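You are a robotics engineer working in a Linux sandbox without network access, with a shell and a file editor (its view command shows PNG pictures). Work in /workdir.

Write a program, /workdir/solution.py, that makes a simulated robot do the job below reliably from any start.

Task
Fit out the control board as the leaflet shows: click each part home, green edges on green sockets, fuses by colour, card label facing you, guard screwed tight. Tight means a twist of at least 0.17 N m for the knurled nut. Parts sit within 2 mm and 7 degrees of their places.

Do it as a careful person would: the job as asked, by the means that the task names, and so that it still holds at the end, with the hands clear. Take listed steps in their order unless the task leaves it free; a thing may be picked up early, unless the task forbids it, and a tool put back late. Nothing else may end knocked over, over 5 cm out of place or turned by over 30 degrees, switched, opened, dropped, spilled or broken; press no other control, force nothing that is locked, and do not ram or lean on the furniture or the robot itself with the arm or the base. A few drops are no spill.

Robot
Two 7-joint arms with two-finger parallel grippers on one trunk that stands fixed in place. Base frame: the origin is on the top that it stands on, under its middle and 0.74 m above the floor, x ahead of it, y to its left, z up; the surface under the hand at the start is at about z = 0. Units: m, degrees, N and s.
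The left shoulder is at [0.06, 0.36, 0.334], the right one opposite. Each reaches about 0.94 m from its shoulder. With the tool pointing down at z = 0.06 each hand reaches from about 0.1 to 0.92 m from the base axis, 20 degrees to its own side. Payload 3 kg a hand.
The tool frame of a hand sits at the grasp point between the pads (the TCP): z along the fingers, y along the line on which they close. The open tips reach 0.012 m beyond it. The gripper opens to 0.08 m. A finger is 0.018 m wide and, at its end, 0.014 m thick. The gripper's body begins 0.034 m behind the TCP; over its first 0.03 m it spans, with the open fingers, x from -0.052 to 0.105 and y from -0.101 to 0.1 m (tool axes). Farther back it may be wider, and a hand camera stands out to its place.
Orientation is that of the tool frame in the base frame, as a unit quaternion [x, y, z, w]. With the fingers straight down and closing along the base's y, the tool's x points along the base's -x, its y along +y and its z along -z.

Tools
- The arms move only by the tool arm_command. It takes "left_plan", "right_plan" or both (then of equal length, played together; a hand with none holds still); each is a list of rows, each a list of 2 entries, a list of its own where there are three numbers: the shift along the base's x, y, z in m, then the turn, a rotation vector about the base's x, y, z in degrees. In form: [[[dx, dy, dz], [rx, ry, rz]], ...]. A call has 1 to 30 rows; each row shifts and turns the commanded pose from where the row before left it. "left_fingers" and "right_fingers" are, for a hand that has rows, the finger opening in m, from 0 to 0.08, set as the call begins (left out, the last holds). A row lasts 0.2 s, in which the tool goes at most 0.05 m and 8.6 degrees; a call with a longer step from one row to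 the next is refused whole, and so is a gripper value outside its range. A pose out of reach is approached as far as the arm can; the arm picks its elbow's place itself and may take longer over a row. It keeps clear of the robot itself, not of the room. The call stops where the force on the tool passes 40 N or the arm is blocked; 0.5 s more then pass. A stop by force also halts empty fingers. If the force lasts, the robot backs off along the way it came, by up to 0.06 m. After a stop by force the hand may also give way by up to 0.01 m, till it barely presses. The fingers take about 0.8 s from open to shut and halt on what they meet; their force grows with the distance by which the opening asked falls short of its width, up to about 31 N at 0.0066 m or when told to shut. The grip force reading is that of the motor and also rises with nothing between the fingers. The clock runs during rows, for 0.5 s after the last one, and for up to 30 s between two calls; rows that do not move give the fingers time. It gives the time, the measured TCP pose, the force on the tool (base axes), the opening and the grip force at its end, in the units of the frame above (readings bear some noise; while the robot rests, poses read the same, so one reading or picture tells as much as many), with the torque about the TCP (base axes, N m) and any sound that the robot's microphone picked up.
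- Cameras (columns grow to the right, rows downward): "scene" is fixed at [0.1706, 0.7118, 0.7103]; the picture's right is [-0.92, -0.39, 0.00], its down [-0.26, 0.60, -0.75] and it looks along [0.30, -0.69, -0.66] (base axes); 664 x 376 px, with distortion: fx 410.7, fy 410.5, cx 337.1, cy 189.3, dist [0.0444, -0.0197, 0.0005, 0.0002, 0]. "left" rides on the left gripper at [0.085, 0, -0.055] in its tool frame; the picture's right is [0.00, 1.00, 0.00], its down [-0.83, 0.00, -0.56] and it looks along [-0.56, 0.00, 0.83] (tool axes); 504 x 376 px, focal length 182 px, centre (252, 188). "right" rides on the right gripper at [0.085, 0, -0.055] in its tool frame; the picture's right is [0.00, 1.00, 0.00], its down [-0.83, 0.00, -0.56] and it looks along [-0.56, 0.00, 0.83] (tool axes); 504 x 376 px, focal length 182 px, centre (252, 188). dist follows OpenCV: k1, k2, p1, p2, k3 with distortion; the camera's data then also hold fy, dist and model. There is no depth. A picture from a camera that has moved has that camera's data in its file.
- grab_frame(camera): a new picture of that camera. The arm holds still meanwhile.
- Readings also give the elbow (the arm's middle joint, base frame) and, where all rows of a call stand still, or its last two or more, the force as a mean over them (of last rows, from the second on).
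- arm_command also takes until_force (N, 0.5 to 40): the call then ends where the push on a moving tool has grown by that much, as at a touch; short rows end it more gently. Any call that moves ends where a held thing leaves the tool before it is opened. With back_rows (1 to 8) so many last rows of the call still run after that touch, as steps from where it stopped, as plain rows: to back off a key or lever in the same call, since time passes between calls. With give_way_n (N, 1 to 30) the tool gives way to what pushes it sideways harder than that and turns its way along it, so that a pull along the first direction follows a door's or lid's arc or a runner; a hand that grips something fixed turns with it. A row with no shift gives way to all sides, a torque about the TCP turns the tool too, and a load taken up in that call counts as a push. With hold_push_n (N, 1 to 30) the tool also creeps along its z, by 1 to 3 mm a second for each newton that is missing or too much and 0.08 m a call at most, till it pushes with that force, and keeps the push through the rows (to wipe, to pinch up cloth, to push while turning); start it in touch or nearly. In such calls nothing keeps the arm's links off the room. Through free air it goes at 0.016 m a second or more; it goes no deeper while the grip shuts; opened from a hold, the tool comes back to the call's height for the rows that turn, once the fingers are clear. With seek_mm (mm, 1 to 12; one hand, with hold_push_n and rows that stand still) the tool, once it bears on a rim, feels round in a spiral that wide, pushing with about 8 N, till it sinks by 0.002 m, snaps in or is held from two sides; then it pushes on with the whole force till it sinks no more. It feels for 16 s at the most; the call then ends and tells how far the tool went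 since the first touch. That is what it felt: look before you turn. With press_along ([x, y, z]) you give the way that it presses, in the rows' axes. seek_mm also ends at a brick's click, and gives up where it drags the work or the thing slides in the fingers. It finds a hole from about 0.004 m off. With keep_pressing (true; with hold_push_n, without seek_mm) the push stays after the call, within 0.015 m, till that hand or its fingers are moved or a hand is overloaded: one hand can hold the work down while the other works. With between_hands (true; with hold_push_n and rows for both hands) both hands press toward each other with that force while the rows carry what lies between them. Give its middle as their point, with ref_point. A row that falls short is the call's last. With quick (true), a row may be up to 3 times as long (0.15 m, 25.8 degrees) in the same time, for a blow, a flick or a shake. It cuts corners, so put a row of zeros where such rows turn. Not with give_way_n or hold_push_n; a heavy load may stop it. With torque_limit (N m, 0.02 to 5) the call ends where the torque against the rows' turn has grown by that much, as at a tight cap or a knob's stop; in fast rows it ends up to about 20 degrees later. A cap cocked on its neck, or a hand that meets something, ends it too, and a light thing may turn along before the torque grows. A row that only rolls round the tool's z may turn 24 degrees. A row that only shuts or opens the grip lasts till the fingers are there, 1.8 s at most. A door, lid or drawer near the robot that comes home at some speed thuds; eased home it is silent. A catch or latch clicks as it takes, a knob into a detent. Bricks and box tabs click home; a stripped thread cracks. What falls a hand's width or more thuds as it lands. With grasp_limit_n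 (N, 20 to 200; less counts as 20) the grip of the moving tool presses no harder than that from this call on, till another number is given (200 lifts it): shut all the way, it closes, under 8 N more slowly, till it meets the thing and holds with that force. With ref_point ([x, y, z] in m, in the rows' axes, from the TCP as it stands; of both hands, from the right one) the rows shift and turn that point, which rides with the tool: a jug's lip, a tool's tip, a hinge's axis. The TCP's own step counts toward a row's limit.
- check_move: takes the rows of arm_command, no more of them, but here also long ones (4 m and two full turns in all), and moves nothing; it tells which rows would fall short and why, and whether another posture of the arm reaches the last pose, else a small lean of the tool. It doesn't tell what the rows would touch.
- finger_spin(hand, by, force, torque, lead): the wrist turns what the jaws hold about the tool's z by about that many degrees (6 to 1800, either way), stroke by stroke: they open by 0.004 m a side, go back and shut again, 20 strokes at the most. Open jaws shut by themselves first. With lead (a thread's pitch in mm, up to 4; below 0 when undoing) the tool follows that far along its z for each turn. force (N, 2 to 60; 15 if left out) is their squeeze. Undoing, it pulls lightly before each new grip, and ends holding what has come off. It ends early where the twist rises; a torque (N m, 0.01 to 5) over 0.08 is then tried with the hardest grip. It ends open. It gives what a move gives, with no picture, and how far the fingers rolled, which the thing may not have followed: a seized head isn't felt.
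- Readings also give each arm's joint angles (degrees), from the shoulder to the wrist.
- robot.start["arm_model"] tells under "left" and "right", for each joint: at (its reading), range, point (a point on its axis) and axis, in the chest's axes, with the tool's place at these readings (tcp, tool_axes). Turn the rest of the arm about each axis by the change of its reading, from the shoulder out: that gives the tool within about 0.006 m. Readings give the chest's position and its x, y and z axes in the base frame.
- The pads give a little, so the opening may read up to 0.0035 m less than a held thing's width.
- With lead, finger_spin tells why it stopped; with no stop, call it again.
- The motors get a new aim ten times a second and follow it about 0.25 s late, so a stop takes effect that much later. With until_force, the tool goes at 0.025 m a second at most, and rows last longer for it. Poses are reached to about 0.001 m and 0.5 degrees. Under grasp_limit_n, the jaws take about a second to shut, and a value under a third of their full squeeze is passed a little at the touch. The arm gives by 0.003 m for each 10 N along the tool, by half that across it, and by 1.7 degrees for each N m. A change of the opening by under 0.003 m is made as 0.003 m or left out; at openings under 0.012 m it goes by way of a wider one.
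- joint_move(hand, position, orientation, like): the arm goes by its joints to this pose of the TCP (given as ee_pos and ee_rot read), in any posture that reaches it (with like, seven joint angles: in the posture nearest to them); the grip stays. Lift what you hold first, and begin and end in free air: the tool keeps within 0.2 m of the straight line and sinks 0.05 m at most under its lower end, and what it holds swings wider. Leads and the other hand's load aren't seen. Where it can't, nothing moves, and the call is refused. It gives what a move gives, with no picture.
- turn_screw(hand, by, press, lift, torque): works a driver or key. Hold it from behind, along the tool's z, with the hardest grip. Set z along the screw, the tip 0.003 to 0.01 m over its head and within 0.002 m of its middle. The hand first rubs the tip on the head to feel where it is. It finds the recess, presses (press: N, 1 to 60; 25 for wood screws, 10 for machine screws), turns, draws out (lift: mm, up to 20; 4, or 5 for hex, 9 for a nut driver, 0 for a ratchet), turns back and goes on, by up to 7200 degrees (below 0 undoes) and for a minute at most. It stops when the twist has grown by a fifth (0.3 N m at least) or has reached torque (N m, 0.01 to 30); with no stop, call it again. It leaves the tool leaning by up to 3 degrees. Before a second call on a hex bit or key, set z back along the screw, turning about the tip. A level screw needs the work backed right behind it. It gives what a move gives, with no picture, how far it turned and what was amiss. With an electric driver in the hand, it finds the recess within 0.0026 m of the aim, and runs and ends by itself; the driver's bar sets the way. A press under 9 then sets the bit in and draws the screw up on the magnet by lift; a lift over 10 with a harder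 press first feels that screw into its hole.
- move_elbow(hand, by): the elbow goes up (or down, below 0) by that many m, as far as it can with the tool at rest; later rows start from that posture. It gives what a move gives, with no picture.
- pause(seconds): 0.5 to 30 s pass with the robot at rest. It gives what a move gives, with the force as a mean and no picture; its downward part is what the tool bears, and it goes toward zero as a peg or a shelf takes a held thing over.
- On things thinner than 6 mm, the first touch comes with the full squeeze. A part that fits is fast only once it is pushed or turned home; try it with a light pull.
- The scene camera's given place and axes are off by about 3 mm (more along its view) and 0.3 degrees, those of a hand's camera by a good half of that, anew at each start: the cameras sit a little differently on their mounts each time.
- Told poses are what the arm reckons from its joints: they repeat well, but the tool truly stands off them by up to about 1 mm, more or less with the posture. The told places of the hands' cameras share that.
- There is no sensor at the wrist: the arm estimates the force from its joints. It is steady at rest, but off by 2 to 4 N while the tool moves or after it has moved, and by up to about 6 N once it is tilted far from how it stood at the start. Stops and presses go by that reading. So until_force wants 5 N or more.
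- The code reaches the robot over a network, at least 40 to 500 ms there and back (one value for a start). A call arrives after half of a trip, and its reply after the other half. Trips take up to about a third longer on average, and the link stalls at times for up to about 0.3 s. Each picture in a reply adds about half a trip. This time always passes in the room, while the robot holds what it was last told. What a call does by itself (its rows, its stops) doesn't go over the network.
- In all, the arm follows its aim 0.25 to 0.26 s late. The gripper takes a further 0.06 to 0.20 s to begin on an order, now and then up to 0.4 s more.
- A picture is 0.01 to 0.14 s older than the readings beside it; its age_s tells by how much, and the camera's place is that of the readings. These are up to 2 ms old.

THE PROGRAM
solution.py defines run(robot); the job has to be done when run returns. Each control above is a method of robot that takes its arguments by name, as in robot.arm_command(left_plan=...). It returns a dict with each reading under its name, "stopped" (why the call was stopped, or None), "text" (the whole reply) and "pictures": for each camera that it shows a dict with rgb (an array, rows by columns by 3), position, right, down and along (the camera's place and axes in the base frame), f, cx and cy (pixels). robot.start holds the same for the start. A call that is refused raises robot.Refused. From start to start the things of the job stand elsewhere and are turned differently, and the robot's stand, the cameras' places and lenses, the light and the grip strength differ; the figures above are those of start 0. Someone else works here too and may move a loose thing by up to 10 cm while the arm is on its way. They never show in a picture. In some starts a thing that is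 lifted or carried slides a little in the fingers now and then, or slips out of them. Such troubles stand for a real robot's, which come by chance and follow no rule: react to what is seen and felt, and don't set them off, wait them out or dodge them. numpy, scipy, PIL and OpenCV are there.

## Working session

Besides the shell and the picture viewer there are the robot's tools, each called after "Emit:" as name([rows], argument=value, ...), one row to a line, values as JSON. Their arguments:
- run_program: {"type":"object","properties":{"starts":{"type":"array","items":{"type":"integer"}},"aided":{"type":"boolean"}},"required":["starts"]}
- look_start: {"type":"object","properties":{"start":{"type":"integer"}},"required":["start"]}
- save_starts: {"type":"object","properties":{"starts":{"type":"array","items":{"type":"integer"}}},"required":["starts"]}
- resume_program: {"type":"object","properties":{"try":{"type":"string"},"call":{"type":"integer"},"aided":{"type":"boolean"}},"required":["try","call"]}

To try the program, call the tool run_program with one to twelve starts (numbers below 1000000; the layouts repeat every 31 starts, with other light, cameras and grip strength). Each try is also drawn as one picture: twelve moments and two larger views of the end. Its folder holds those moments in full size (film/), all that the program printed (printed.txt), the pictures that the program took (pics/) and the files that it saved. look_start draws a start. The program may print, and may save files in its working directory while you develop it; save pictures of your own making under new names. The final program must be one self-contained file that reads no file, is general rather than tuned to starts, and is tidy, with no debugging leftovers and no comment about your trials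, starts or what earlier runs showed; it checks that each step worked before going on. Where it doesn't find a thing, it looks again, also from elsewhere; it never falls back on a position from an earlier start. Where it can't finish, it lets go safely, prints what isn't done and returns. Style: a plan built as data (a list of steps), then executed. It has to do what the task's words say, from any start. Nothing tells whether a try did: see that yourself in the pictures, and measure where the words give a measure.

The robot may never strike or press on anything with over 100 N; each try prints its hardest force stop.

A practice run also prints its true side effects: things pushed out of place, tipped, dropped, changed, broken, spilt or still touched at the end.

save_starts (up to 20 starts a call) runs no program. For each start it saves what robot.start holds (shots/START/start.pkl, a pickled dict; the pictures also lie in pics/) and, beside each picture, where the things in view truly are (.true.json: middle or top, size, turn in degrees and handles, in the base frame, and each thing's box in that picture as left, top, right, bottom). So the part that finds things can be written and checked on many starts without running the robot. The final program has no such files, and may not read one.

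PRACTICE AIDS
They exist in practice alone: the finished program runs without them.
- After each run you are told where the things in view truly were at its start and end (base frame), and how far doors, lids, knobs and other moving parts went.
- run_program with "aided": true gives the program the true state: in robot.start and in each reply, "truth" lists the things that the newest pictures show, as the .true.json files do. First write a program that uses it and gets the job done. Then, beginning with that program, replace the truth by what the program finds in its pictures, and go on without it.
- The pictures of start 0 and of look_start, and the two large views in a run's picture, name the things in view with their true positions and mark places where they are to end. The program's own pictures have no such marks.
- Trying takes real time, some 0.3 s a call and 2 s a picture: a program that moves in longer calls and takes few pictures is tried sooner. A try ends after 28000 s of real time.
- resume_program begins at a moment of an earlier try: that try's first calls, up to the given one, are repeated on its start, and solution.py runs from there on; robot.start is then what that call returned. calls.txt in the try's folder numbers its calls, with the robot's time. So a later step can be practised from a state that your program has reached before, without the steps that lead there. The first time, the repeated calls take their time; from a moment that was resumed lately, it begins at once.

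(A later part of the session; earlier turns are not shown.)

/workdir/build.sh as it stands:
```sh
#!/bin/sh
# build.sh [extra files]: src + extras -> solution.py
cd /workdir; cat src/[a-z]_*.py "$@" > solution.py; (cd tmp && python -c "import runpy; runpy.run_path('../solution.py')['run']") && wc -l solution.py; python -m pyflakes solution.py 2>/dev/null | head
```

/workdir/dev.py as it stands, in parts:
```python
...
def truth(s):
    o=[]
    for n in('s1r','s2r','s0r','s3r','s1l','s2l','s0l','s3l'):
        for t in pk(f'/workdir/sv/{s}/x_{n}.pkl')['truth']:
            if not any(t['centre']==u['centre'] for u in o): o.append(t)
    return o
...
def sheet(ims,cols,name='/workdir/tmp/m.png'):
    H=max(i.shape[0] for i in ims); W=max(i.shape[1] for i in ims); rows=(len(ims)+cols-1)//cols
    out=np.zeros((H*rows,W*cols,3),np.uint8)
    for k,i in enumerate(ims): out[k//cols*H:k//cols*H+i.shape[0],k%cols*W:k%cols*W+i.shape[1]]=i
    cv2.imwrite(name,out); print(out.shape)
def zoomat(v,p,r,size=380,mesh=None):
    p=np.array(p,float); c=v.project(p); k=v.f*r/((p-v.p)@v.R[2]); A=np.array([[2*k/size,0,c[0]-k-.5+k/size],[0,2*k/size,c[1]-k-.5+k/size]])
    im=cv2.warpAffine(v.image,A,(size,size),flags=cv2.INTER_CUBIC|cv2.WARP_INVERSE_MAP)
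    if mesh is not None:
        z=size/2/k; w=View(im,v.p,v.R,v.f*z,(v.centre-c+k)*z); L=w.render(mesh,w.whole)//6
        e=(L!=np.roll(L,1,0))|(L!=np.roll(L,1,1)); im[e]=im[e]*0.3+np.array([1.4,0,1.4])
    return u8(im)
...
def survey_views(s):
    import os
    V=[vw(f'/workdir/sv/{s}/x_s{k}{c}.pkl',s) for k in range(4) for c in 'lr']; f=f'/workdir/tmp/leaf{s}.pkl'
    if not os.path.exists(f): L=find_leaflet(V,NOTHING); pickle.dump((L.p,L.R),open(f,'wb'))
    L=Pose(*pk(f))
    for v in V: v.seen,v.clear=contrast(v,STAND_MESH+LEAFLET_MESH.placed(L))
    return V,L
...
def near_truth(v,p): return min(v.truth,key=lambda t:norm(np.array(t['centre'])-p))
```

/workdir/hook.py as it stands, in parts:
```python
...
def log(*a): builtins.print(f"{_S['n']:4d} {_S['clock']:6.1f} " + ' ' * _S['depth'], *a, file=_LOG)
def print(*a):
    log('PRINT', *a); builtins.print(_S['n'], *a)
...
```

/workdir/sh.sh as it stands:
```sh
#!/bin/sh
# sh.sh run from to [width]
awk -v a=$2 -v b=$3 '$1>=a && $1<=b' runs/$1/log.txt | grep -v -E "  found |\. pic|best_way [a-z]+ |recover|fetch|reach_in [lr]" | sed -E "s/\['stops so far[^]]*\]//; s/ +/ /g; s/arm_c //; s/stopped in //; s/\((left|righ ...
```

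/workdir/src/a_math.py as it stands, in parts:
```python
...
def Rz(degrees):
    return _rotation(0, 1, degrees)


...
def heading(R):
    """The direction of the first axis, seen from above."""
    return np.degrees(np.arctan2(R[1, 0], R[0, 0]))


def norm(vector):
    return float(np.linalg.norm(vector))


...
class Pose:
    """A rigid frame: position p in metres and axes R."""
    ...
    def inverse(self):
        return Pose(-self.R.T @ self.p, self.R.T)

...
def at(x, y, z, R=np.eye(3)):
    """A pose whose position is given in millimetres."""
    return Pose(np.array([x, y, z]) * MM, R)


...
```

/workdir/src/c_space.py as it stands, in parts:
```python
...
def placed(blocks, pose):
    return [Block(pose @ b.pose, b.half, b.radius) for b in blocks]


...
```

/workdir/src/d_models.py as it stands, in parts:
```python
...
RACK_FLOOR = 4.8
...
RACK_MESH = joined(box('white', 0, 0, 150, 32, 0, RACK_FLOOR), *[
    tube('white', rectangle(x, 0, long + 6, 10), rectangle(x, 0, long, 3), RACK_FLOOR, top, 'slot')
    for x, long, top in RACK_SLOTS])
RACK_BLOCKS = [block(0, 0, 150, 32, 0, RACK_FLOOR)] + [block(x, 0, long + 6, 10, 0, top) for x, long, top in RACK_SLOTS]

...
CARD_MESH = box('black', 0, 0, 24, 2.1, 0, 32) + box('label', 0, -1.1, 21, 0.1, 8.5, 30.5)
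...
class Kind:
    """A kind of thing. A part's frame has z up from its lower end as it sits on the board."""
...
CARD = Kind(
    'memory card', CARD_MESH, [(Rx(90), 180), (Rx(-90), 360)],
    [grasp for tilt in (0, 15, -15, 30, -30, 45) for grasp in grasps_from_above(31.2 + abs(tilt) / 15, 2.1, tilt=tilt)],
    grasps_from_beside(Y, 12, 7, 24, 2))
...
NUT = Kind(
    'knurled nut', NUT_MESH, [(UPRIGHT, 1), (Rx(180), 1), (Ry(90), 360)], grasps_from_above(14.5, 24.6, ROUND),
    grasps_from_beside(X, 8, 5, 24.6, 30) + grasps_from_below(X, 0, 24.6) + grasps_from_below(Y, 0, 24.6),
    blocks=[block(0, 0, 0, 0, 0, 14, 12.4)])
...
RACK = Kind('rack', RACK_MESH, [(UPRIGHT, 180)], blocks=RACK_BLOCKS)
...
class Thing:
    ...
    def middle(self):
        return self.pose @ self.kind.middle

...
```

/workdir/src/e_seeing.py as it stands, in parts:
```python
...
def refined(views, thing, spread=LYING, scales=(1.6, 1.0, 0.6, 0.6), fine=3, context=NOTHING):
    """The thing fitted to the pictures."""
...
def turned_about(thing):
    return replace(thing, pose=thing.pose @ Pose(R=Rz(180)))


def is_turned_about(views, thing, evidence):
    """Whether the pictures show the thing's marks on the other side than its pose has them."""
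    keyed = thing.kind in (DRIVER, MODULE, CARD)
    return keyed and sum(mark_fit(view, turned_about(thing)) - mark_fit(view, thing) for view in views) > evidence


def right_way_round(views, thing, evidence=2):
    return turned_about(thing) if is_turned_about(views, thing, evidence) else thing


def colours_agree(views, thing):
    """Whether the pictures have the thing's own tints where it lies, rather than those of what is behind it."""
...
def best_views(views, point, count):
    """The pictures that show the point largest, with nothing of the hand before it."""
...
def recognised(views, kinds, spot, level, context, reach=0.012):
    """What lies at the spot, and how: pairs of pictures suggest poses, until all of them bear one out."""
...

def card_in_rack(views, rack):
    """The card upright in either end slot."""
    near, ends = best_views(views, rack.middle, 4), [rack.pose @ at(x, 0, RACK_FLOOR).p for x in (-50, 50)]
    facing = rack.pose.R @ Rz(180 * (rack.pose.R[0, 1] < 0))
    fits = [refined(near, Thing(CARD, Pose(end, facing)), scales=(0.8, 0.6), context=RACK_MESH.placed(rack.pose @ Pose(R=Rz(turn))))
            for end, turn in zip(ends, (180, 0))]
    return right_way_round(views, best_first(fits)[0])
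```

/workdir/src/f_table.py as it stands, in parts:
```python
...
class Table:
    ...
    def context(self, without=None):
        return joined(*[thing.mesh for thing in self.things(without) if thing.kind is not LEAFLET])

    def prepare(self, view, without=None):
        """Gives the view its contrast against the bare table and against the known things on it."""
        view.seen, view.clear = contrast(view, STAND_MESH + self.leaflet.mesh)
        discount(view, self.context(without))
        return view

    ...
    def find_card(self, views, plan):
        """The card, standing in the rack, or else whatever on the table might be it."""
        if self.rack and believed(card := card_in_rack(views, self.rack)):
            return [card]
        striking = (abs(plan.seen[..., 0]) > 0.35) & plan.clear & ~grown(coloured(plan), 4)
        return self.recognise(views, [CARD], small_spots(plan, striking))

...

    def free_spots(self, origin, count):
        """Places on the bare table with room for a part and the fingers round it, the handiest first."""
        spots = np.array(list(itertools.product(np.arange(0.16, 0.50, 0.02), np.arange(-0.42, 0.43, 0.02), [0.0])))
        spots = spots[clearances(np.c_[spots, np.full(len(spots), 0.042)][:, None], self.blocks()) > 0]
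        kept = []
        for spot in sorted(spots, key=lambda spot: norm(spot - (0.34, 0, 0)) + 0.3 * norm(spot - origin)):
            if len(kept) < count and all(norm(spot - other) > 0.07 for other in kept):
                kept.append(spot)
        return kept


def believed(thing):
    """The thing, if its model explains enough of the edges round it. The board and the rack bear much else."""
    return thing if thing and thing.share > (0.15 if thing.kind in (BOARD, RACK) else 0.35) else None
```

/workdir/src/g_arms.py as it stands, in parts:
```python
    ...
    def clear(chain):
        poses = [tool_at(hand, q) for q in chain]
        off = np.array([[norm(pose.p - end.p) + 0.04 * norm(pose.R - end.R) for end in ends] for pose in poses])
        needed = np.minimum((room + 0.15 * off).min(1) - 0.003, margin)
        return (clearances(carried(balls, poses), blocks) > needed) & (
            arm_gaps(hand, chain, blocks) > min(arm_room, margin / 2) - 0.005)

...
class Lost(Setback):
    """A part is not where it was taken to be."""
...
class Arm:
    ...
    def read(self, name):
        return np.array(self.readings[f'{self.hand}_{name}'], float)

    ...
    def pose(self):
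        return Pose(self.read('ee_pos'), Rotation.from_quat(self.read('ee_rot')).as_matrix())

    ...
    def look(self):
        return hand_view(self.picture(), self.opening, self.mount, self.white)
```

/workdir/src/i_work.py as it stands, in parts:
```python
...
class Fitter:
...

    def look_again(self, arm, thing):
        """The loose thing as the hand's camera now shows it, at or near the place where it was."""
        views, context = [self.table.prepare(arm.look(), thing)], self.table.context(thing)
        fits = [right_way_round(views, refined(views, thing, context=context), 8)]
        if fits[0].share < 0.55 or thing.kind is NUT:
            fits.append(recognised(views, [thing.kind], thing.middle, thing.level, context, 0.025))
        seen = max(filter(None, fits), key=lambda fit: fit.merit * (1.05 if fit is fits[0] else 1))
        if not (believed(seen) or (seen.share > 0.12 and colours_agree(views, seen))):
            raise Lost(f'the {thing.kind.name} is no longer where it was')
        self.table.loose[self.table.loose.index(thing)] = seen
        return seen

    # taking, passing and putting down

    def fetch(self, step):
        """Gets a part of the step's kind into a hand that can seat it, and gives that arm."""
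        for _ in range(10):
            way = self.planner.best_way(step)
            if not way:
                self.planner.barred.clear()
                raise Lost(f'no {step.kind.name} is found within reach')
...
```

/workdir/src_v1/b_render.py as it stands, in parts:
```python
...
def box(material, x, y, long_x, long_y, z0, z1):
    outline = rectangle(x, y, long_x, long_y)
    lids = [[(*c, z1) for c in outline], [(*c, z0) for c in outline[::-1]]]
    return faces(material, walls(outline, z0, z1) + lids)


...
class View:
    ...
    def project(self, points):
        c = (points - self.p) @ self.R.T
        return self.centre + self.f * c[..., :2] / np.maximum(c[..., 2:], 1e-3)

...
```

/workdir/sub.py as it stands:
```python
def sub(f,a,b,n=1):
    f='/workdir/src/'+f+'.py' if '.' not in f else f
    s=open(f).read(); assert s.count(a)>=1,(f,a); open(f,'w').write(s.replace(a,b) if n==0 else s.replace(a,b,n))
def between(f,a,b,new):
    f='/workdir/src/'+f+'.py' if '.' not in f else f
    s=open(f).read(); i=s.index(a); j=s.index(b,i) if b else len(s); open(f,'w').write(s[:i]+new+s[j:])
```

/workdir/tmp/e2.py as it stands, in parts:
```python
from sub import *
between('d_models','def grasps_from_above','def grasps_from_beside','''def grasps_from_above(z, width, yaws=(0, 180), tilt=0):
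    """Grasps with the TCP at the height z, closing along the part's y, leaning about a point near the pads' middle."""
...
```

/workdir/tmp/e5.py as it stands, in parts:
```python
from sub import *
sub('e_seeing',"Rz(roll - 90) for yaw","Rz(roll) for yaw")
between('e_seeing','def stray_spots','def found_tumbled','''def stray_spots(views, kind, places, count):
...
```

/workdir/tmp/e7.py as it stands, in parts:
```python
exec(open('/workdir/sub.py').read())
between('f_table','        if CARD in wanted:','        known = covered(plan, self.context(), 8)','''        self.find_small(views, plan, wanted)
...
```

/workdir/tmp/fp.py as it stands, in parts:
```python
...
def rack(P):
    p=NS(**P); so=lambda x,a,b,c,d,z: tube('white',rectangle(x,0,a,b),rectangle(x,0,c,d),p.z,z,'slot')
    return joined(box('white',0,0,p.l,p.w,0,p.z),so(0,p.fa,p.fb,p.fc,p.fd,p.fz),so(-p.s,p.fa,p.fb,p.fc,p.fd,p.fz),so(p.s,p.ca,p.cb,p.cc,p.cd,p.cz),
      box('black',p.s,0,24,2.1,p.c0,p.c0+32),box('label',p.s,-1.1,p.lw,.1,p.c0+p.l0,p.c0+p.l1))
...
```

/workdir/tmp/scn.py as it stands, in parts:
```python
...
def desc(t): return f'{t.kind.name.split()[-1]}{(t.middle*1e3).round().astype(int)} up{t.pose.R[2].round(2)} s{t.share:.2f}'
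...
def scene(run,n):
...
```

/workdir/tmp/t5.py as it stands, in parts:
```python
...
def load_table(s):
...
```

```bash
cd /workdir; for s in 125 142; do grep -n -E "found (memory|rack)|look_again.*card|best_way = Way.*card|TRUTH memory" runs/030_start$s/log.txt | sed -E 's/ +/ /g' | cut -c1-170 | head -14; echo; done; for s in 124 127 130 146; do grep -E "force on the tool passed|force.*40 N|passes" runs/030_start$s/log.txt | cut -c1-260; done; grep -h "END cpu" runs/030*/log.txt
```

```text
37: 22 33.6 found rack[128.0 -11.6 8.5]h88 up[0. 0. 1.] s0.25
49: 22 33.6 found memory card[125.6 -61.9 20.4]h-93 up[0. 0. 1.] s0.64
844: 474 910.5 best_way = Way(322 left memory card[125.6 -61.9 20.4]h-93 up[0. 0. 1.] s0.64 w2.1 meet None aside None) cpu 0.2
854: 481 926.1 look_again left memory card[125.6 -61.9 20.4]h-93 up[0. 0. 1.] s0.64
921: 523 996.5 found rack[128.3 -11.7 9.1]h88 up[0. 0. 1.] s0.29
933: 523 996.5 found memory card[126.0 -62.2 20.5]h-91 up[0. 0. 1.] s0.66
936: 523 996.5 best_way = Way(293 left memory card[126.0 -62.2 20.5]h-91 up[0. 0. 1.] s0.66 w2.1 meet None aside None) cpu 0.1
942: 527 1029.9 look_again left memory card[126.0 -62.2 20.5]h-91 up[0. 0. 1.] s0.66
944: 528 1029.9 look_again = memory card[100.7 -34.8 7.5]h-1 up[0.08 1. 0.03] s0.73 cpu 0.7
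948: 528 1029.9 best_way = Way(555 left memory card[100.7 -34.8 7.5]h-1 up[0.08 1. 0.03] s0.73 w32.1 meet None aside [340.4 -124.0 1.2]y178 l-90,2) cpu 14.6
955: 533 1054.7 look_again left memory card[100.7 -34.8 7.5]h-1 up[0.08 1. 0.03] s0.73
1023: 576 1124.1 found rack[128.7 -12.0 9.2]h88 up[0. 0. 1.] s0.28
1035: 576 1124.1 found memory card[126.3 -62.3 20.2]h-91 up[0. 0. 1.] s0.58
1038: 576 1124.1 best_way = Way(289 left memory card[126.3 -62.3 20.2]h-91 up[0. 0. 1.] s0.58 w2.1 meet None aside None) cpu 0.2

37: 22 27.4 found rack[108.1 -130.9 8.7]h84 up[0. 0. 1.] s0.32
49: 22 27.4 found memory card[104.0 -180.6 21.3]h-96 up[0. 0. 1.] s0.70
317: 178 294.8 found rack[108.5 -130.9 8.8]h84 up[0. 0. 1.] s0.27
327: 178 294.8 found memory card[104.5 -181.2 21.6]h-95 up[0. 0. 1.] s0.75
510: 281 471.0 found rack[107.8 -130.7 8.8]h84 up[0. 0. 1.] s0.28
521: 281 471.0 found memory card[103.6 -181.1 21.4]h-95 up[0. 0. 1.] s0.71
1001: 547 923.7 best_way = Way(123 right memory card[103.6 -181.1 21.4]h-95 up[0. 0. 1.] s0.71 w2.1 meet None aside None) cpu 0.2
1008: 552 931.9 look_again right memory card[103.6 -181.1 21.4]h-95 up[0. 0. 1.] s0.71
1076: 595 988.3 found rack[108.5 -130.9 8.7]h84 up[0. 0. 1.] s0.27
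1087: 595 988.3 found memory card[104.6 -181.2 21.5]h-95 up[0. 0. 1.] s0.75
1091: 595 988.3 best_way = Way(123 right memory card[104.6 -181.2 21.5]h-95 up[0. 0. 1.] s0.75 w2.1 meet None aside None) cpu 0.2
1098: 600 1017.6 look_again right memory card[104.6 -181.2 21.5]h-95 up[0. 0. 1.] s0.75
1165: 642 1069.3 found rack[108.6 -130.9 8.7]h84 up[0. 0. 1.] s0.27
1176: 642 1069.3 found memory card[104.5 -181.3 21.3]h-96 up[0. 0. 1.] s0.72

 304  468.0     . r arm_c 2  -> [285.3 162.8 41.6]y90 l1,-0 F [-1.1, 0.9, 2.5] T -0.01 op 0.0042 24.4 q 59 32 7 122 -8 24 -18 stopped in row 2 (right hand): the force on the tool passed its limit at 60 N (the readings are from after the stop) ['heard: snap']
 582 1030.4     . l arm_c 8 force=6 -> [340.5 -44.9 78.9]y0 l-0,-1 F [-0.8, 3.7, -3.9] T 0.08 op 0.024 30.9 q 47 19 7 139 -8 22 61 stopped in row 5 (left hand): the force on the tool passed its limit at 40 N (the readings are from after the stop) 
 419  650.6     . r arm_c 2  -> [285.0 261.9 41.5]y90 l1,-0 F [1.7, 2.1, 1.4] T -0.04 op 0.0042 29.2 q 63 43 7 101 -8 35 -15 stopped in row 2 (right hand): the force on the tool passed its limit at 50 N (the readings are from after the stop) ['heard: snap']
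 448  751.7     . r arm_c 2  -> [285.0 227.6 42.2]y90 l2,-0 F [1.0, 0.2, 0.7] T 0.32 op 0.004 38.4 q 61 39 7 110 -8 30 -16 stopped in row 2 (right hand): the force on the tool passed its limit at 52 N (the readings are from after the stop) ['heard: snap']
 727 1176.5  END cpu 135.170170097
 831 1730.5  END cpu 401.670459785
 758 1343.3  END cpu 172.595761203
 845 1347.5  END cpu 278.37893878
 863 1690.5  END cpu 348.45892964
 784 1365.3  END cpu 217.376104655
 999 1731.7  END cpu 418.451687905
 721 1203.9  END cpu 161.106517891
```

```bash
cd /workdir; cat > tmp/c2.py <<'EOF'
exec(open('/workdir/tmp/scn.py').read())
ims=[]
for a in sys.argv[1:]:
    run,n=a.split(':'); n=int(n); v=rv(run,n); tb,_=scene(run,1); card=[t for t in tb.loose if t.kind is CARD][0]; tb.loose=[card]
    tb.prepare(v,card); ctx=tb.context(card); f=refined([v],card,context=ctx)
    print(a,desc(card),desc(f),round(heading(f.pose.R)),near_truth(v,card.middle)['centre'],v.p.round(3),'clear',v.clear[tuple(v.project(card.middle).astype(int)[::-1])])
    ims+=[cv2.resize(u8(v.image),(500,380)),zoomat(v,card.middle,0.04),zoomat(v,card.middle,0.04,mesh=f.mesh+ctx)]
sheet(ims,3)
EOF
./py tmp/c2.py 030_start125:482 030_start125:528 030_start142:553
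```

```text
030_start125:482 card[126 -62  20] up[0. 0. 1.] s0.64 card[127 -65  20] up[0. 0. 1.] s-0.11 -94 [0.126, -0.063, 0.021] [ 0.126 -0.01   0.171] clear True
030_start125:528 card[126 -62  20] up[0. 0. 1.] s0.64 card[127 -64  20] up[0. 0. 1.] s0.44 -92 [0.126, -0.063, 0.021] [ 0.125 -0.009  0.171] clear True
030_start142:553 card[ 104 -181   21] up[0. 0. 1.] s0.70 card[ 103 -182   21] up[0. 0. 1.] s-0.00 -98 [0.103, -0.182, 0.021] [ 0.107 -0.157  0.18 ] clear True
(1140, 1500, 3)
```

View /workdir/tmp/m.png

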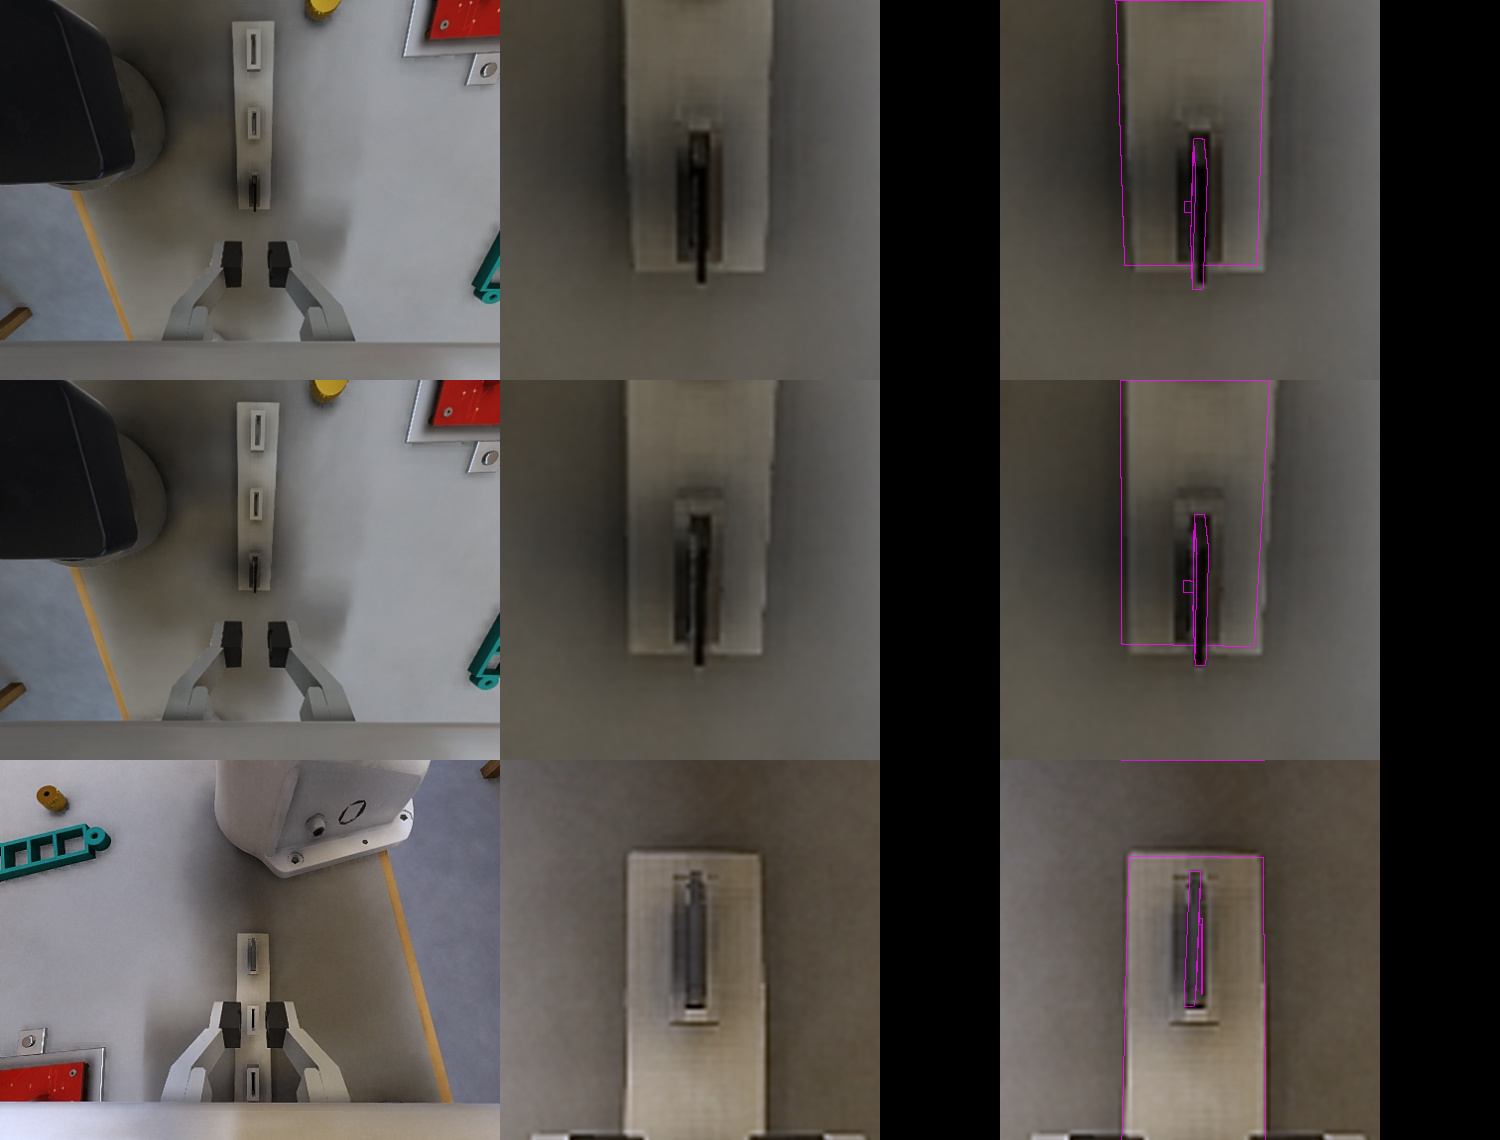

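```bash
cd /workdir; cat > tmp/c3.py <<'EOF'
exec(open('/workdir/tmp/scn.py').read())
SLOT=at(50,0,RACK_FLOOR)
FULL=Kind('rack',RACK_MESH+box('black',0,0,24,2.1,0,32).placed(SLOT),RACK.rests)
def parse(l):
    m=re.search(r'\[([-\d. ]+)\]h(-?\d+)',l); return np.array(m.group(1).split(),float)*1e-3,float(m.group(2))
for run in map(os.path.basename,sorted(glob.glob('/workdir/runs/0[23]*'))):
    if run<'026' or not os.path.exists(f'/workdir/runs/{run}/log.txt'): continue
    L=open(f'/workdir/runs/{run}/log.txt').read().split('\n'); rack=None; k=0
    for l in L:
        if 'found rack' in l: p,h=parse(l); rack=Pose(p-Z*RACK.middle[2],Rz(h))
        if re.search(r'look_again (left|right) memory card.*up\[0. 0. 1.\]',l) and k<2:
            k+=1; p,h=parse(l); n=int(l.split()[0])+1; v=rv(run,n); card=Thing(CARD,Pose(p-Z*0.016,Rz(h)))
            r=rack if (rack.inverse()@p)[0]>0 else rack@Pose(R=Rz(180))
            f=refined([v],Thing(FULL,r),scales=(2.5,1.6,1.0,0.6,0.6),fine=2); c=f.pose@SLOT@(0,0,0.016); t=near_truth(v,p)
            g=refined([v],card,context=RACK_MESH.placed(f.pose))
            E=lambda q:(Rz(-h)@(q-t['centre'])*1e3).round(1)
            print(run,n,'rack s%.2f'%f.share,E(c),'dy%.0f'%((heading(f.pose.R)-t['yaw']+90)%180-90),'| card s%.2f'%g.share,E(g.middle),'| survey',E(p))
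EOF
./py tmp/c3.py
```

```text
027_start64 871 rack s0.39 [ 0.1  0.6 -0.3] dy-1 | card s0.82 [-0.5  0.4  0.3] | survey [0.3 0.1 0.2]
027_start67 646 rack s0.39 [ 1.3  1.3 -0.8] dy0 | card s0.63 [1.7 1.  0.1] | survey [-0.   1.1  0.1]
027_start71 530 rack s0.55 [-1.1 -0.4 -0.1] dy0 | card s0.75 [ 0.3 -0.4  0.3] | survey [ 0.9 -0.6  0. ]
027_start78 702 rack s0.47 [-0.2 -1.2 -0.9] dy0 | card s0.49 [-1.9 -1.3  0. ] | survey [-0.1 -0.6  0. ]
027_start78 754 rack s0.42 [-0.4 -0.6 -0.4] dy-0 | card s0.48 [-0.  -0.1 -0.5] | survey [-0.4 -0.7 -0.5]
029_start109 592 rack s0.37 [ 0.3  0.7 -0.1] dy0 | card s0.67 [-0.1  0.3 -0.1] | survey [-0.5 -0.4 -0.3]
029_start95 490 rack s0.53 [ 0.1 -1.1  0.2] dy-0 | card s0.30 [-0.6 -1.6 -0.5] | survey [ 0.5 -0.7 -0.5]
029_start95 579 rack s0.00 [ -45.1 -254.4    4.5] dy-60 | card s0.93 [1.5 1.3 0. ] | survey [0.9 0.5 0. ]
029_start98 544 rack s0.51 [-0.8 -0.6 -1.2] dy0 | card s0.73 [-0.8 -0.3 -0. ] | survey [0.2 0.1 0. ]
030_start124 426 rack s0.37 [0.4 1.7 0.3] dy0 | card s0.76 [0.5 1.5 0.5] | survey [-0.5  1.3  0.3]
030_start125 482 rack s0.39 [-0.1  1.7 -0.6] dy0 | card s-0.03 [-2.1  0.6 -0.6] | survey [-1.1 -0.5 -0.6]
030_start125 528 rack s0.40 [ 0.3  1.6 -0. ] dy0 | card s0.13 [-0.1  1.3 -0.5] | survey [-0.8 -0.  -0.5]
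030_start127 521 rack s0.41 [-0.2 -1.1 -0.8] dy0 | card s0.60 [-0.4 -1.1  0.2] | survey [-0.6 -0.   0.2]
030_start130 620 rack s0.45 [-1.6  0.5 -1.4] dy0 | card s0.78 [-0.6  0.  -0.8] | survey [-0.3 -0.3 -0.8]
030_start134 636 rack s0.41 [ 0.5 -0.8 -0.1] dy0 | card s0.73 [-0.8 -0.5  0.2] | survey [0.3 0.2 0.1]
030_start139 527 rack s0.46 [-0.6 -0.8 -1.4] dy-0 | card s0.62 [-1.1  0.1 -0.5] | survey [-0.7  0.4 -0.5]
030_start142 553 rack s0.29 [-0.8 -0.5 -0.4] dy0 | card s0.01 [-0.4  0.5  0.4] | survey [-0.9  0.5  0.4]
030_start142 601 rack s0.37 [-0.4 -0.2 -1.3] dy0 | card s0.49 [-0.7  0.8  0.5] | survey [-0.9  1.5  0.5]
030_start146 504 rack s0.49 [-1.5 -0.3 -0.8] dy-0 | card s0.74 [-0.9 -0.1 -0.3] | survey [-0.5  0.9 -0.4]
```

```bash
cd /workdir; cat > tmp/e8.py <<'EOF'
exec(open('/workdir/sub.py').read())
between('e_seeing','def card_in_rack',None,'''def card_in_rack(views, rack):
    """The rack, turned so that its long slot is where a card fits the pictures best, and the card upright in it."""
    near, found = best_views(views, rack.middle, 4), []
    for holder in (rack, turned_about(rack)):
        card = Thing(CARD, holder.pose @ CARD_IN_RACK)
        card = turned_about(card) if card.pose.R[0, 1] < 0 else card
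        fit = refined(near, card, scales=(0.8, 0.6), context=holder.mesh)
        card = turned_about(card) if is_turned_about(views, fit, 2) else card
        found.append((holder, replace(card, share=fit.share, amount=fit.amount)))
    return max(found, key=lambda pair: pair[1].amount)
''')
sub('d_models',"RACK_BLOCKS =","CARD_IN_RACK = at(50, 0, RACK_FLOOR)\nRACK_BLOCKS =")
sub('f_table','''        if self.rack and believed(card := card_in_rack(views, self.rack)):
            return [card]
''','''        if self.rack:
            self.rack, card = card_in_rack(views, self.rack)
            if believed(card):
                return [card]
''')
sub('f_table','''    def free_spots(self''','''    def seen_again(self, view, thing):
        """The loose thing as a closer picture shows it, at or near the place where it was; None if it is gone."""
        views, context = [self.prepare(view, thing)], self.context(thing)
        if thing.kind is CARD and self.rack and norm(self.rack.pose @ CARD_IN_RACK.p - thing.pose.p) < 0.003:
            return self.seen_by_rack(views, thing)
        fits = [right_way_round(views, refined(views, thing, context=context), 8)]
        if fits[0].share < 0.55 or thing.kind is NUT:
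            fits.append(recognised(views, [thing.kind], thing.middle, thing.level, context, 0.025))
        seen = max(filter(None, fits), key=lambda fit: fit.merit * (1.05 if fit is fits[0] else 1))
        return seen if believed(seen) or (seen.share > 0.12 and colours_agree(views, seen)) else None

    def seen_by_rack(self, views, card):
        """The card in its slot. Edge on it looks much like an empty slot, so the rack round it tells where it is."""
        in_slot = self.rack.pose.inverse() @ card.pose
        rack = believed(refined(views, self.rack, scales=(2.5, 1.6, 1.0, 0.6, 0.6), fine=2, context=card.mesh))
        self.rack = rack or self.rack
        return rack and replace(card, pose=rack.pose @ in_slot)

    def free_spots(self''')
between('i_work','    def look_again','    # taking, passing','''    def look_again(self, arm, thing):
        seen = self.table.seen_again(arm.look(), thing)
        if not seen:
            raise Lost(f'the {thing.kind.name} is no longer where it was')
        self.table.loose[self.table.loose.index(thing)] = seen
        return seen

''')
EOF
./py tmp/e8.py; ./py - <<'EOF'
s=open('/workdir/tmp/c3.py').read()
s=s.replace("f=refined([v],Thing(FULL,r),scales=(2.5,1.6,1.0,0.6,0.6),fine=2)","f=refined([v],Thing(RACK,r),scales=(2.5,1.6,1.0,0.6,0.6),fine=2,context=CARD_MESH.placed(r@SLOT))")
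s=s.replace("print(run,n,'rack s%.2f'%f.share,E(c),'dy%.0f'%((heading(f.pose.R)-t['yaw']+90)%180-90),'| card s%.2f'%g.share,E(g.middle),'| survey',E(p))","print(run[-3:],n,'s%.2f'%f.share,E(c),end='; ')")
exec(s)
EOF
cat tmp/c1.py | head -20
```

```text
t64 871 s0.34 [ 0.2  0.7 -0.4]; t67 646 s0.34 [ 1.5  1.4 -0.8]; t71 530 s0.48 [-1.3 -0.4  0. ]; t78 702 s0.40 [-0.1 -1.2 -1. ]; t78 754 s0.39 [-0.3 -0.6 -0.6]; 109 592 s0.33 [ 1.   0.7 -0.2]; t95 490 s0.48 [ 0.2 -1.1  0.3]; t95 579 s0.00 [ -45.1 -254.4    4.5]; t98 544 s0.44 [-0.6 -0.6 -1.1]; 124 426 s0.34 [0.3 1.7 0.2]; 125 482 s0.39 [-0.2  1.7 -0.7]; 125 528 s0.39 [0.3 1.6 0. ]; 127 521 s0.36 [-0.3 -1.1 -0.7]; 130 620 s0.40 [-1.6  0.6 -1.4]; 134 636 s0.39 [ 0.6 -0.8 -0.1]; 139 527 s0.44 [-0.7 -0.8 -1.5]; 142 553 s0.30 [-0.3 -0.6 -0.9]; 142 601 s0.35 [-0.3 -0.4 -1.3]; 146 504 s0.40 [-1.5 -0.3 -0.8]; exec(open('/workdir/tmp/t5.py').read().split("if __name__")[0])
np.set_printoptions(precision=0)
for s in map(int,sys.argv[1:]):
    tb=load_table(s); pl=Planner(tb); step=PLAN[8]
    tb.loose=[t for t in tb.loose if t.kind in (CARD,NUT,GUARD)]; tb.seated=[Thing(st.kind,tb.board.pose@st.seat) for st in PLAN[:8]]
    c=[t for t in tb.loose if t.kind is CARD][0]
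    ws=cheapest(pl.direct_ways(c,step),4)
    print(s,(c.middle[:2]*1e3),round(heading(c.pose.R)),[f"{w.hand[0]}{w.cost:.0f} t{np.degrees(np.arcsin(-(w.grasp.pose.R[2,0]))):.0f}" for w in ws],flush=True)
```

```bash
cd /workdir; ./sh.sh 030_start124 290 306 170; echo; ./sh.sh 030_start127 574 590 170
```

```text
290 inspect_load . .
290 load [-0.5 -0.2 1.5] sw0.9 s0.55
290 TRUTH fuse [0.286, 0.161, 0.054] 90.0 1 err [0.3 2.3 -1.7]
290 aim = [284.7 161.7 43.3]y90 l1,0
290 lower right [285.1 161.7 43.3]y110 l1,0 blue fuse
291 . r 3 -> [285.6 161.8 54.3]y110 l1,0 F [0.6, 0.5, -0.5] op 0.0042 23.8 
292 . r 8 force=6 -> [284.5 161.5 48.5]y110 l1,0 F [-0.1, -0.4, 2.1] op 0.0042 23.7 row 6 : TOUCH
293 . r 3 n=6 -> [284.5 161.6 48.3]y110 l1,0 F [-1.0, -2.1, 6.4] op 0.0042 23.9 
293 lower = 0.0050
293 gauge = [284.7 163.2 41.9]y90 l1,0
293 lower right [284.7 163.2 41.9]y90 l1,0 blue fuse
294 . r 1 -> [284.5 161.6 51.4]y110 l1,0 F [-0.4, -1.2, 0.3] op 0.0042 24.0 
295 . r 3 -> [284.8 162.6 53.6]y90 l1,-0 F [0.5, 1.4, 0.7] op 0.0042 24.2 
296 . r 8 force=6 -> [285.0 163.6 47.0]y90 l1,-0 F [0.5, 0.8, 2.0] op 0.0042 24.3 row 6 : TOUCH
297 . r 3 n=6 -> [285.0 163.5 47.0]y90 l1,-0 F [-1.1, 1.0, 6.1] op 0.0042 23.8 
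297 lower = 0.0051
297 press right [284.7 163.2 41.9]y90 l1,0
298 . r 2 -> [285.3 163.6 46.8]y90 l1,-0 F [-1.5, -0.5, 10.0] op 0.0042 24.0 
299 . r 2 -> [285.2 163.6 46.5]y90 l1,-0 F [-0.5, -0.6, 11.6] op 0.0042 24.2 
300 . r 2 -> [285.4 163.6 46.5]y90 l1,-0 F [-1.1, -2.9, 16.8] op 0.0042 23.7 
301 . r 2 -> [285.7 163.8 46.3]y90 l1,-0 F [-2.0, -4.8, 21.5] op 0.0042 24.3 
302 . r 2 -> [285.9 163.2 45.4]y90 l1,-0 F [-3.4, -5.1, 24.0] op 0.0042 24.1 
303 . r 2 -> [285.8 163.1 45.3]y90 l1,-0 F [-1.8, -6.8, 27.6] op 0.0042 23.5 
304 . r 2 -> [285.3 162.8 41.6]y90 l1,-0 F [-1.1, 0.9, 2.5] op 0.0042 24.4 row 2 : the force on the tool passed its limit at 60 N (the readings are from after the stop) [
304 press = True
304 leave right blue fuse
305 . r 1 fingers=0.014 -> [285.3 162.7 41.4]y90 l1,-0 F [-0.5, -0.1, 1.3] op 0.0141 0.0 
306 . r 4 -> [285.4 162.7 91.6]y90 l1,-0 F [0.2, 0.7, 1.5] op 0.0141 0.1 
306 carry_out = True
306 carry_out yellow fuse .
306 best_way = Way(490 left yellow fuse[307.9 -67.3 3.2]h-102 up[0. 1. 0.05] s0.80 w21.3 meet None aside [367.2 -86.5 1.7]y48 l62,69)
306 take left yellow fuse[307.9 -67.3 3.2]h-102 up[0. 1. 0.05] s0.80 .
306 travel right [240.0 -710.0 330.0]y-60 l0,-0

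574 . l joint 0 -> [342.6 -45.5 95.2]y-0 l0,0 F [-1.6, 0.8, -1.8] op 0.024 31.3 
576 inspect_load . .
576 load [-1.7 -0.0 0.7] sw0.9 s0.50
576 TRUTH knurled nut [0.344, -0.045, 0.088] -156.0 0 err [0.4 -0.6 -0.9]
576 aim = [340.5 -43.9 71.9]y0 l0,-1
576 lower left [340.5 -43.9 71.9]y0 l0,-1 right nut
577 . l 2 -> [341.0 -43.5 83.3]y1 l0,-1 F [-1.5, 0.8, -1.7] op 0.024 30.8 
578 . l 8 force=6 -> [341.3 -44.8 78.0]y0 l-0,-1 F [0.0, -1.9, -2.0] op 0.024 31.4 row 5 : TOUCH
579 . l 3 n=6 -> [341.2 -44.8 77.9]y0 l-0,-1 F [0.0, 1.6, 7.6] op 0.024 31.1 
579 lower = 0.0060
579 gauge = [340.5 -43.9 71.9]y0 l0,-1
579 lower left [340.5 -43.9 71.9]y0 l0,-1 right nut
580 . l 1 -> [341.3 -44.8 77.9]y0 l-0,-1 F [0.8, -2.8, -4.2] op 0.024 31.3 
581 . l 1 -> [340.1 -43.0 84.0]y0 l0,-1 F [-0.9, 1.1, -1.4] op 0.024 30.9 
582 . l 8 force=6 -> [340.5 -44.9 78.9]y0 l-0,-1 F [-0.8, 3.7, -3.9] op 0.024 30.9 row 5 : the force on the tool passed its limit at 40 N (the readings are from after the
583 . l 3 n=6 -> [340.5 -44.9 78.8]y0 l-0,-1 F [-3.6, 9.0, 6.2] op 0.024 31.6 
583 lower = 0.0069
583 start_thread left 240
584 . l 30 -> [344.7 -46.7 78.2]y135 l1,0 F [-1.6, 2.9, 3.9] op 0.024 31.0 
585 . l 2 -> [344.2 -47.1 78.1]y120 l1,-0 F [-1.4, 3.4, 4.0] op 0.024 31.0 
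586 . l 3 -> [344.2 -47.1 78.1]y120 l1,-0 F [2.6, -1.0, -9.8] op 0.024 32.1 
587 . l 1 -> [344.2 -47.1 78.1]y120 l1,-0 F [1.2, 2.6, 1.0] op 0.024 31.6 
587 start_thread = True
587 run_down left [342.4 -44.0 71.2]y-0 l0,-0 0.0060 240
588 . l 1 fingers=0.0366 -> [343.3 -47.3 77.0]y120 l1,-0 F [-1.0, 0.7, -1.3] op 0.037 0.1 
589 . l 11 -> [343.3 -47.8 77.1]y0 l-1,-1 F [2.1, 0.7, -2.6] op 0.037 0.1 
590 . l 1 -> [342.4 -43.8 76.5]y-1 l0,0 F [1.8, 1.3, -2.3] op 0.037 0.1 
```

```bash
cd /workdir; cat > tmp/c4.py <<'EOF'
exec(open('/workdir/tmp/t5.py').read().split("if __name__")[0])
for s in map(int,sys.argv[1:]):
    tb=load_table(s); V,L=survey_views(s); T=[t for t in truth(s) if t['name']=='memory card']
    r,c=card_in_rack(V,tb.rack)
    print(s,'s%.2f'%c.share,T and ((c.middle-T[0]['centre'])*1e3).round(0),T and round((heading(c.pose.R)-T[0]['yaw']+180)%360-180),end='; ',flush=True)
EOF
./py tmp/c4.py $(seq 0 15) > tmp/o1.txt 2>&1 & ./py tmp/c4.py $(seq 16 30); wait; cat tmp/o1.txt; ./build.sh hook.py; ./sh.sh 030_start134 110 131 170; ./sh.sh 030_start146 120 130 170
```

```text
16 s0.81 [ 1. -0. -0.] 0; 17 s0.79 [-1.  1. -0.] 0; 18 s0.71 [ 1. -0.  0.] 0; 19 s0.63 [-2.  1. -0.] -1; 20 s0.83 [ 1. -0. -1.] 0; 21 s0.68 [-1.  1. -0.] -1; 22 s0.73 [ 0.  1. -1.] -1; 23 s0.62 [ 1.  1. -1.] 0; 24 s0.69 [-0.  0. -0.] 0; 25 s0.85 [ 1.  1. -1.] -1; 26 s0.74 [-2.  0. -1.] -1; 27 s0.83 [ 0.  1. -0.] 0; 28 s0.73 [-1.  0. -1.] -1; 29 s0.87 [ 1.  1. -0.] 0; 30 s0.75 [0. 0. 0.] 0; 0 s0.71 [-1.  0.  0.] 0; 1 s0.86 [-0.  2. -0.] 0; 2 s0.79 [ 0.  0. -0.] 0; 3 s0.82 [-1. -1. -0.] 0; 4 s0.53 [-2.  0. -1.] -1; 5 s0.82 [ 0.  3. -0.] -1; 6 s0.65 [-0.  1. -2.] 0; 7 s0.65 [-0.  1. -1.] 0; 8 s0.70 [-1.  0. -1.] 0; 9 s0.78 [-0. -0. -0.] 0; 10 s0.58 [ 1.  0. -1.] 1; 11 s0.71 [0. 0. 1.] -1; 12 s0.65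 [ 0.  1. -1.] 0; 13 s0.74 [ 0.  2. -2.] -1; 14 s0.78 [ 0.  0. -1.] 0; 15 s0.76 [ 1. -1. -0.] -1; 2149 solution.py
110 . l 1 -> [343.5 35.4 52.2]y-70 l-2,-0 F [0.5, -1.8, 0.9] op 0.0122 30.9 
111 . l 3 -> [342.7 33.7 54.6]y-90 l-1,-0 F [-0.1, -1.6, 1.6] op 0.0122 30.7 
112 . l 8 force=6 -> [343.2 33.2 44.2]y-90 l-1,0 F [-0.7, -0.4, 2.8] op 0.0122 30.6 row 7 : TOUCH
113 . l 3 n=6 -> [343.4 33.2 44.2]y-90 l-1,-0 F [-1.5, 0.4, 6.2] op 0.0122 31.0 
113 lower = 0.0011
113 press left [343.3 33.7 43.1]y-90 l-1,0
114 . l 2 -> [343.5 33.2 44.0]y-90 l-1,-0 F [-2.9, 1.8, 11.9] op 0.0122 30.9 
115 . l 2 -> [343.5 33.2 44.0]y-90 l-1,-0 F [-3.9, 2.7, 15.0] op 0.0122 31.0 
116 . l 2 -> [343.2 33.6 43.3]y-90 l-1,-0 F [-5.3, 3.5, 21.5] op 0.0122 31.0 ['heard: snap']
117 . l 2 -> [343.2 33.6 43.3]y-90 l-1,0 F [-3.9, 0.1, 5.2] op 0.0122 30.8 
117 press = True
117 leave left driver E1
118 . l 1 fingers=0.0205 -> [343.2 33.6 43.2]y-90 l-1,-0 F [-0.5, -1.6, 1.2] op 0.0202 0.1 
119 . l 4 -> [343.1 33.3 92.1]y-90 l-1,-0 F [0.4, -1.6, 0.0] op 0.0202 0.1 
119 carry_out = True
119 carry_out driver E0 .
119 best_way = Way(83 left driver[393.0 253.4 8.9]h-99 up[ 0.97 0. -0.26] s0.76 w20.4 meet [440.0 258.7 111.3]y90 l-135,0 aside None)
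119 take left driver[393.0 253.4 8.9]h-99 up[ 0.97 0. -0.26] s0.76 .
119 travel left [391.7 244.4 76.0]y-99 l15,-2 0.0324 .
120 . l 1 fingers=0.0324 -> [343.2 33.3 91.9]y-90 l-1,-0 F [0.3, -1.7, 0.1] op 0.0322 0.0 
121 . l joint 0 -> [392.4 243.0 115.4]y-99 l15,-2 F [1.2, -1.0, 1.4] op 0.0322 0.1 
122 . l joint 0 -> [391.2 244.6 75.5]y-99 l15,-2 F [-1.1, -2.1, 2.6] op 0.0322 0.1 
123 look_again left driver[393.0 253.4 8.9]h-99 up[ 0.97 0. -0.26] s0.76
124 look_again = driver[393.7 253.7 9.3]h-99 up[ 0.97 0. -0.26] s0.81
124 TRUTH driver [0.393, 0.254, 0.008] -99.0 105 err [0.7 -0.3 1.3]
125 . l 3 -> [393.7 253.4 42.6]y-99 l15,-2 F [1.8, -1.8, 2.2] op 0.0322 0.0 
126 . l 13 force=6 -> [395.1 260.0 18.6]y-99 l14,-2 F [0.6, -0.5, 2.6] op 0.0322 0.1 
126 reach_in = True
127 . l 1 fingers=0.0 -> [395.1 259.9 18.6]y-99 l14,-2 F [0.5, -0.5, 2.5] op 0.0 23.3 
128 . l 1 fingers=0.0324 -> [395.0 259.9 18.6]y-99 l14,-2 F [0.5, -0.5, 2.4] op 0.0321 0.0 
129 . l 3 -> [392.1 244.8 76.4]y-98 l15,-2 F [-1.0, -1.7, -0.6] op 0.0321 0.0 
129 PRINT driver E0: the left hand did not get hold of the driver
129 travel left [240.0 710.0 330.0]y60 l0,-0
130 . l joint 0 -> [249.9 620.8 377.2]y63 l-3,-4 F [1.0, -0.8, 1.2] op 0.0321 0.1 
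131 . l joint 0 -> [240.2 710.4 329.6]y60 l-0,-0 F [-0.4, -1.8, 1.3] op 0.0321 0.0 
131 survey .
131 travel left [439.4 420.0 286.7]y0 l0,34 0.0800
120 . l 3 -> [191.7 132.8 41.8]y167 l-3,-14 F [0.4, 1.1, -0.1] op 0.0328 0.0 
121 . l 13 force=6 -> [197.1 132.5 17.4]y167 l-4,-15 F [-1.3, -0.3, 0.4] op 0.0328 0.1 
121 reach_in = True
122 . l 1 fingers=0.0 -> [196.8 132.3 17.4]y167 l-3,-15 F [0.0, 0.2, -0.1] op 0.0198 38.8 
122 take = True
123 . l 8 -> [180.8 135.0 92.0]y167 l-3,-15 F [1.4, 0.8, -2.7] op 0.0198 39.4 
123 pass_on left Way(414 left driver[189.6 132.6 8.3]h167 up[ 0.97 0. -0.26] s0.59 w20.4 meet [440.0 258.7 111.3]y90 l-135,0 aside None)
123 travel left [440.0 261.4 118.8]y-90 l-45,-0
124 REFUSED joint_move it found no way there; nothing moved
125 . l 7 -> [364.7 72.3 159.7]y-153 l-2,-30 F [-0.9, 1.0, -2.8] op 0.0198 39.3 
126 REFUSED joint_move it found no way there; nothing moved
127 . l 16 -> [488.7 181.2 207.1]y-120 l6,-21 F [1.0, -0.1, -0.2] op 0.0198 39.0 
128 . l joint 0 -> [181.0 134.9 92.1]y167 l-3,-15 F [-0.3, 1.0, -2.0] op 0.0198 38.8 
128 PRINT driver Z: the left hand does not get to [0.44 0.26 0.12]
128 get_rid left
128 put_down left [351.5 -12.2 10.5]y138 l-51,-55
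128 travel left [366.7 -26.2 91.6]y-42 l10,11
129 REFUSED joint_move it found no way there; nothing moved
130 . l 14 -> [327.2 -75.7 205.0]y-111 l-15,-30 F [-0.7, 0.9, -1.8] op 0.0198 38.7 
```

```bash
cd /workdir; grep -c REFUSED runs/030*/log.txt; grep -A1 -B1 REFUSED runs/030_start1{46,34,25}/log.txt | sed -E 's/ +/ /g; s/F \[.*op [0-9. ]+//; s/runs.030_start//; s/.log.txt.//' | cut -c1-150 | head -30; grep "found stepper" runs/030_start134/log.txt | sed -n 11,14p | sed -E 's/ +/ /g'
```

```text
runs/030_start124/log.txt:0
runs/030_start125/log.txt:2
runs/030_start127/log.txt:2
runs/030_start130/log.txt:2
runs/030_start134/log.txt:2
runs/030_start139/log.txt:1
runs/030_start142/log.txt:1
runs/030_start146/log.txt:9
146 123 210.8 travel left [440.0 261.4 118.8]y-90 l-45,-0
146 124 210.8 REFUSED joint_move it found no way there; nothing moved
146 125 213.1 . l arm_c 7 -> [364.7 72.3 159.7]y-153 l-2,-30 q -52 -38 91 142 -120 -22 21 
146 126 213.1 REFUSED joint_move it found no way there; nothing moved
146 127 216.3 . l arm_c 16 -> [488.7 181.2 207.1]y-120 l6,-21 q -96 -25 116 120 -164 -33 73 
--
146 128 219.0 travel left [366.7 -26.2 91.6]y-42 l10,11
146 129 219.0 REFUSED joint_move it found no way there; nothing moved
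146 130 223.4 . l arm_c 14 -> [327.2 -75.7 205.0]y-111 l-15,-30 q -48 -48 93 126 -114 -33 76 
146 131 223.4 REFUSED joint_move it found no way there; nothing moved
146 132 226.8 . l arm_c 27 -> [420.9 -146.3 464.8]y-66 l-35,-50 q -49 -44 74 105 -111 -33 119 
--
146 134 231.1 travel left [368.9 -22.0 91.6]y-12 l3,15
146 135 231.1 REFUSED joint_move it found no way there; nothing moved
146 136 235.8 . l arm_c 16 -> [326.2 -69.7 201.0]y-96 l-14,-27 q -50 -45 94 126 -116 -33 92 
146 137 235.8 REFUSED joint_move it found no way there; nothing moved
146 138 239.0 . l arm_c 26 -> [406.6 -152.1 455.8]y-53 l-39,-49 q -45 -47 72 114 -95 -32 118 
--
146 140 243.6 travel left [362.8 -28.7 91.6]y-72 l14,5
146 141 243.6 REFUSED joint_move it found no way there; nothing moved
146 142 247.9 . l arm_c 14 -> [308.8 -86.8 205.1]y-127 l-17,-31 q -44 -46 93 128 -114 -29 62 
146 143 247.9 REFUSED joint_move it found no way there; nothing moved
146 144 254.2 . l arm_c 26 -> [362.3 -28.1 91.9]y-72 l14,4 q 9 29 44 127 -33 51 4 
--
146 627 1043.5 . r joint 0 -> [221.0 109.5 99.9]y176 l-3,-2 q 63 16 8 136 -10 30 -96 
146 628 1043.5 REFUSED joint_move it found no way there; nothing moved
146 629 1046.9 . r arm_c 10 -> [79.9 92.4 73.5]y-111 l0,0 q 46 20 36 144 -32 22 -139 
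--
134 225 491.8 . r joint 0 -> [305.2 247.8 100.8]y42 l-10,11 q 56 43 12 88 -2 63 26 
134 226 491.8 REFUSED joint_move it found no way there; nothing moved
 170 337.6 found stepper driver[343.3 33.6 28.2]h-90 up[0. 0. 1.] s1.00
 170 337.6 found stepper driver[248.8 241.6 9.1]h42 up[ 0.97 0. -0.26] s0.77
 170 337.6 found stepper driver[397.8 142.9 7.0]h-75 up[ 0.97 0. -0.26] s0.77
 170 337.6 found stepper driver[428.6 160.4 7.5]h-129 up[ 0.97 0. -0.26] s0.74
```

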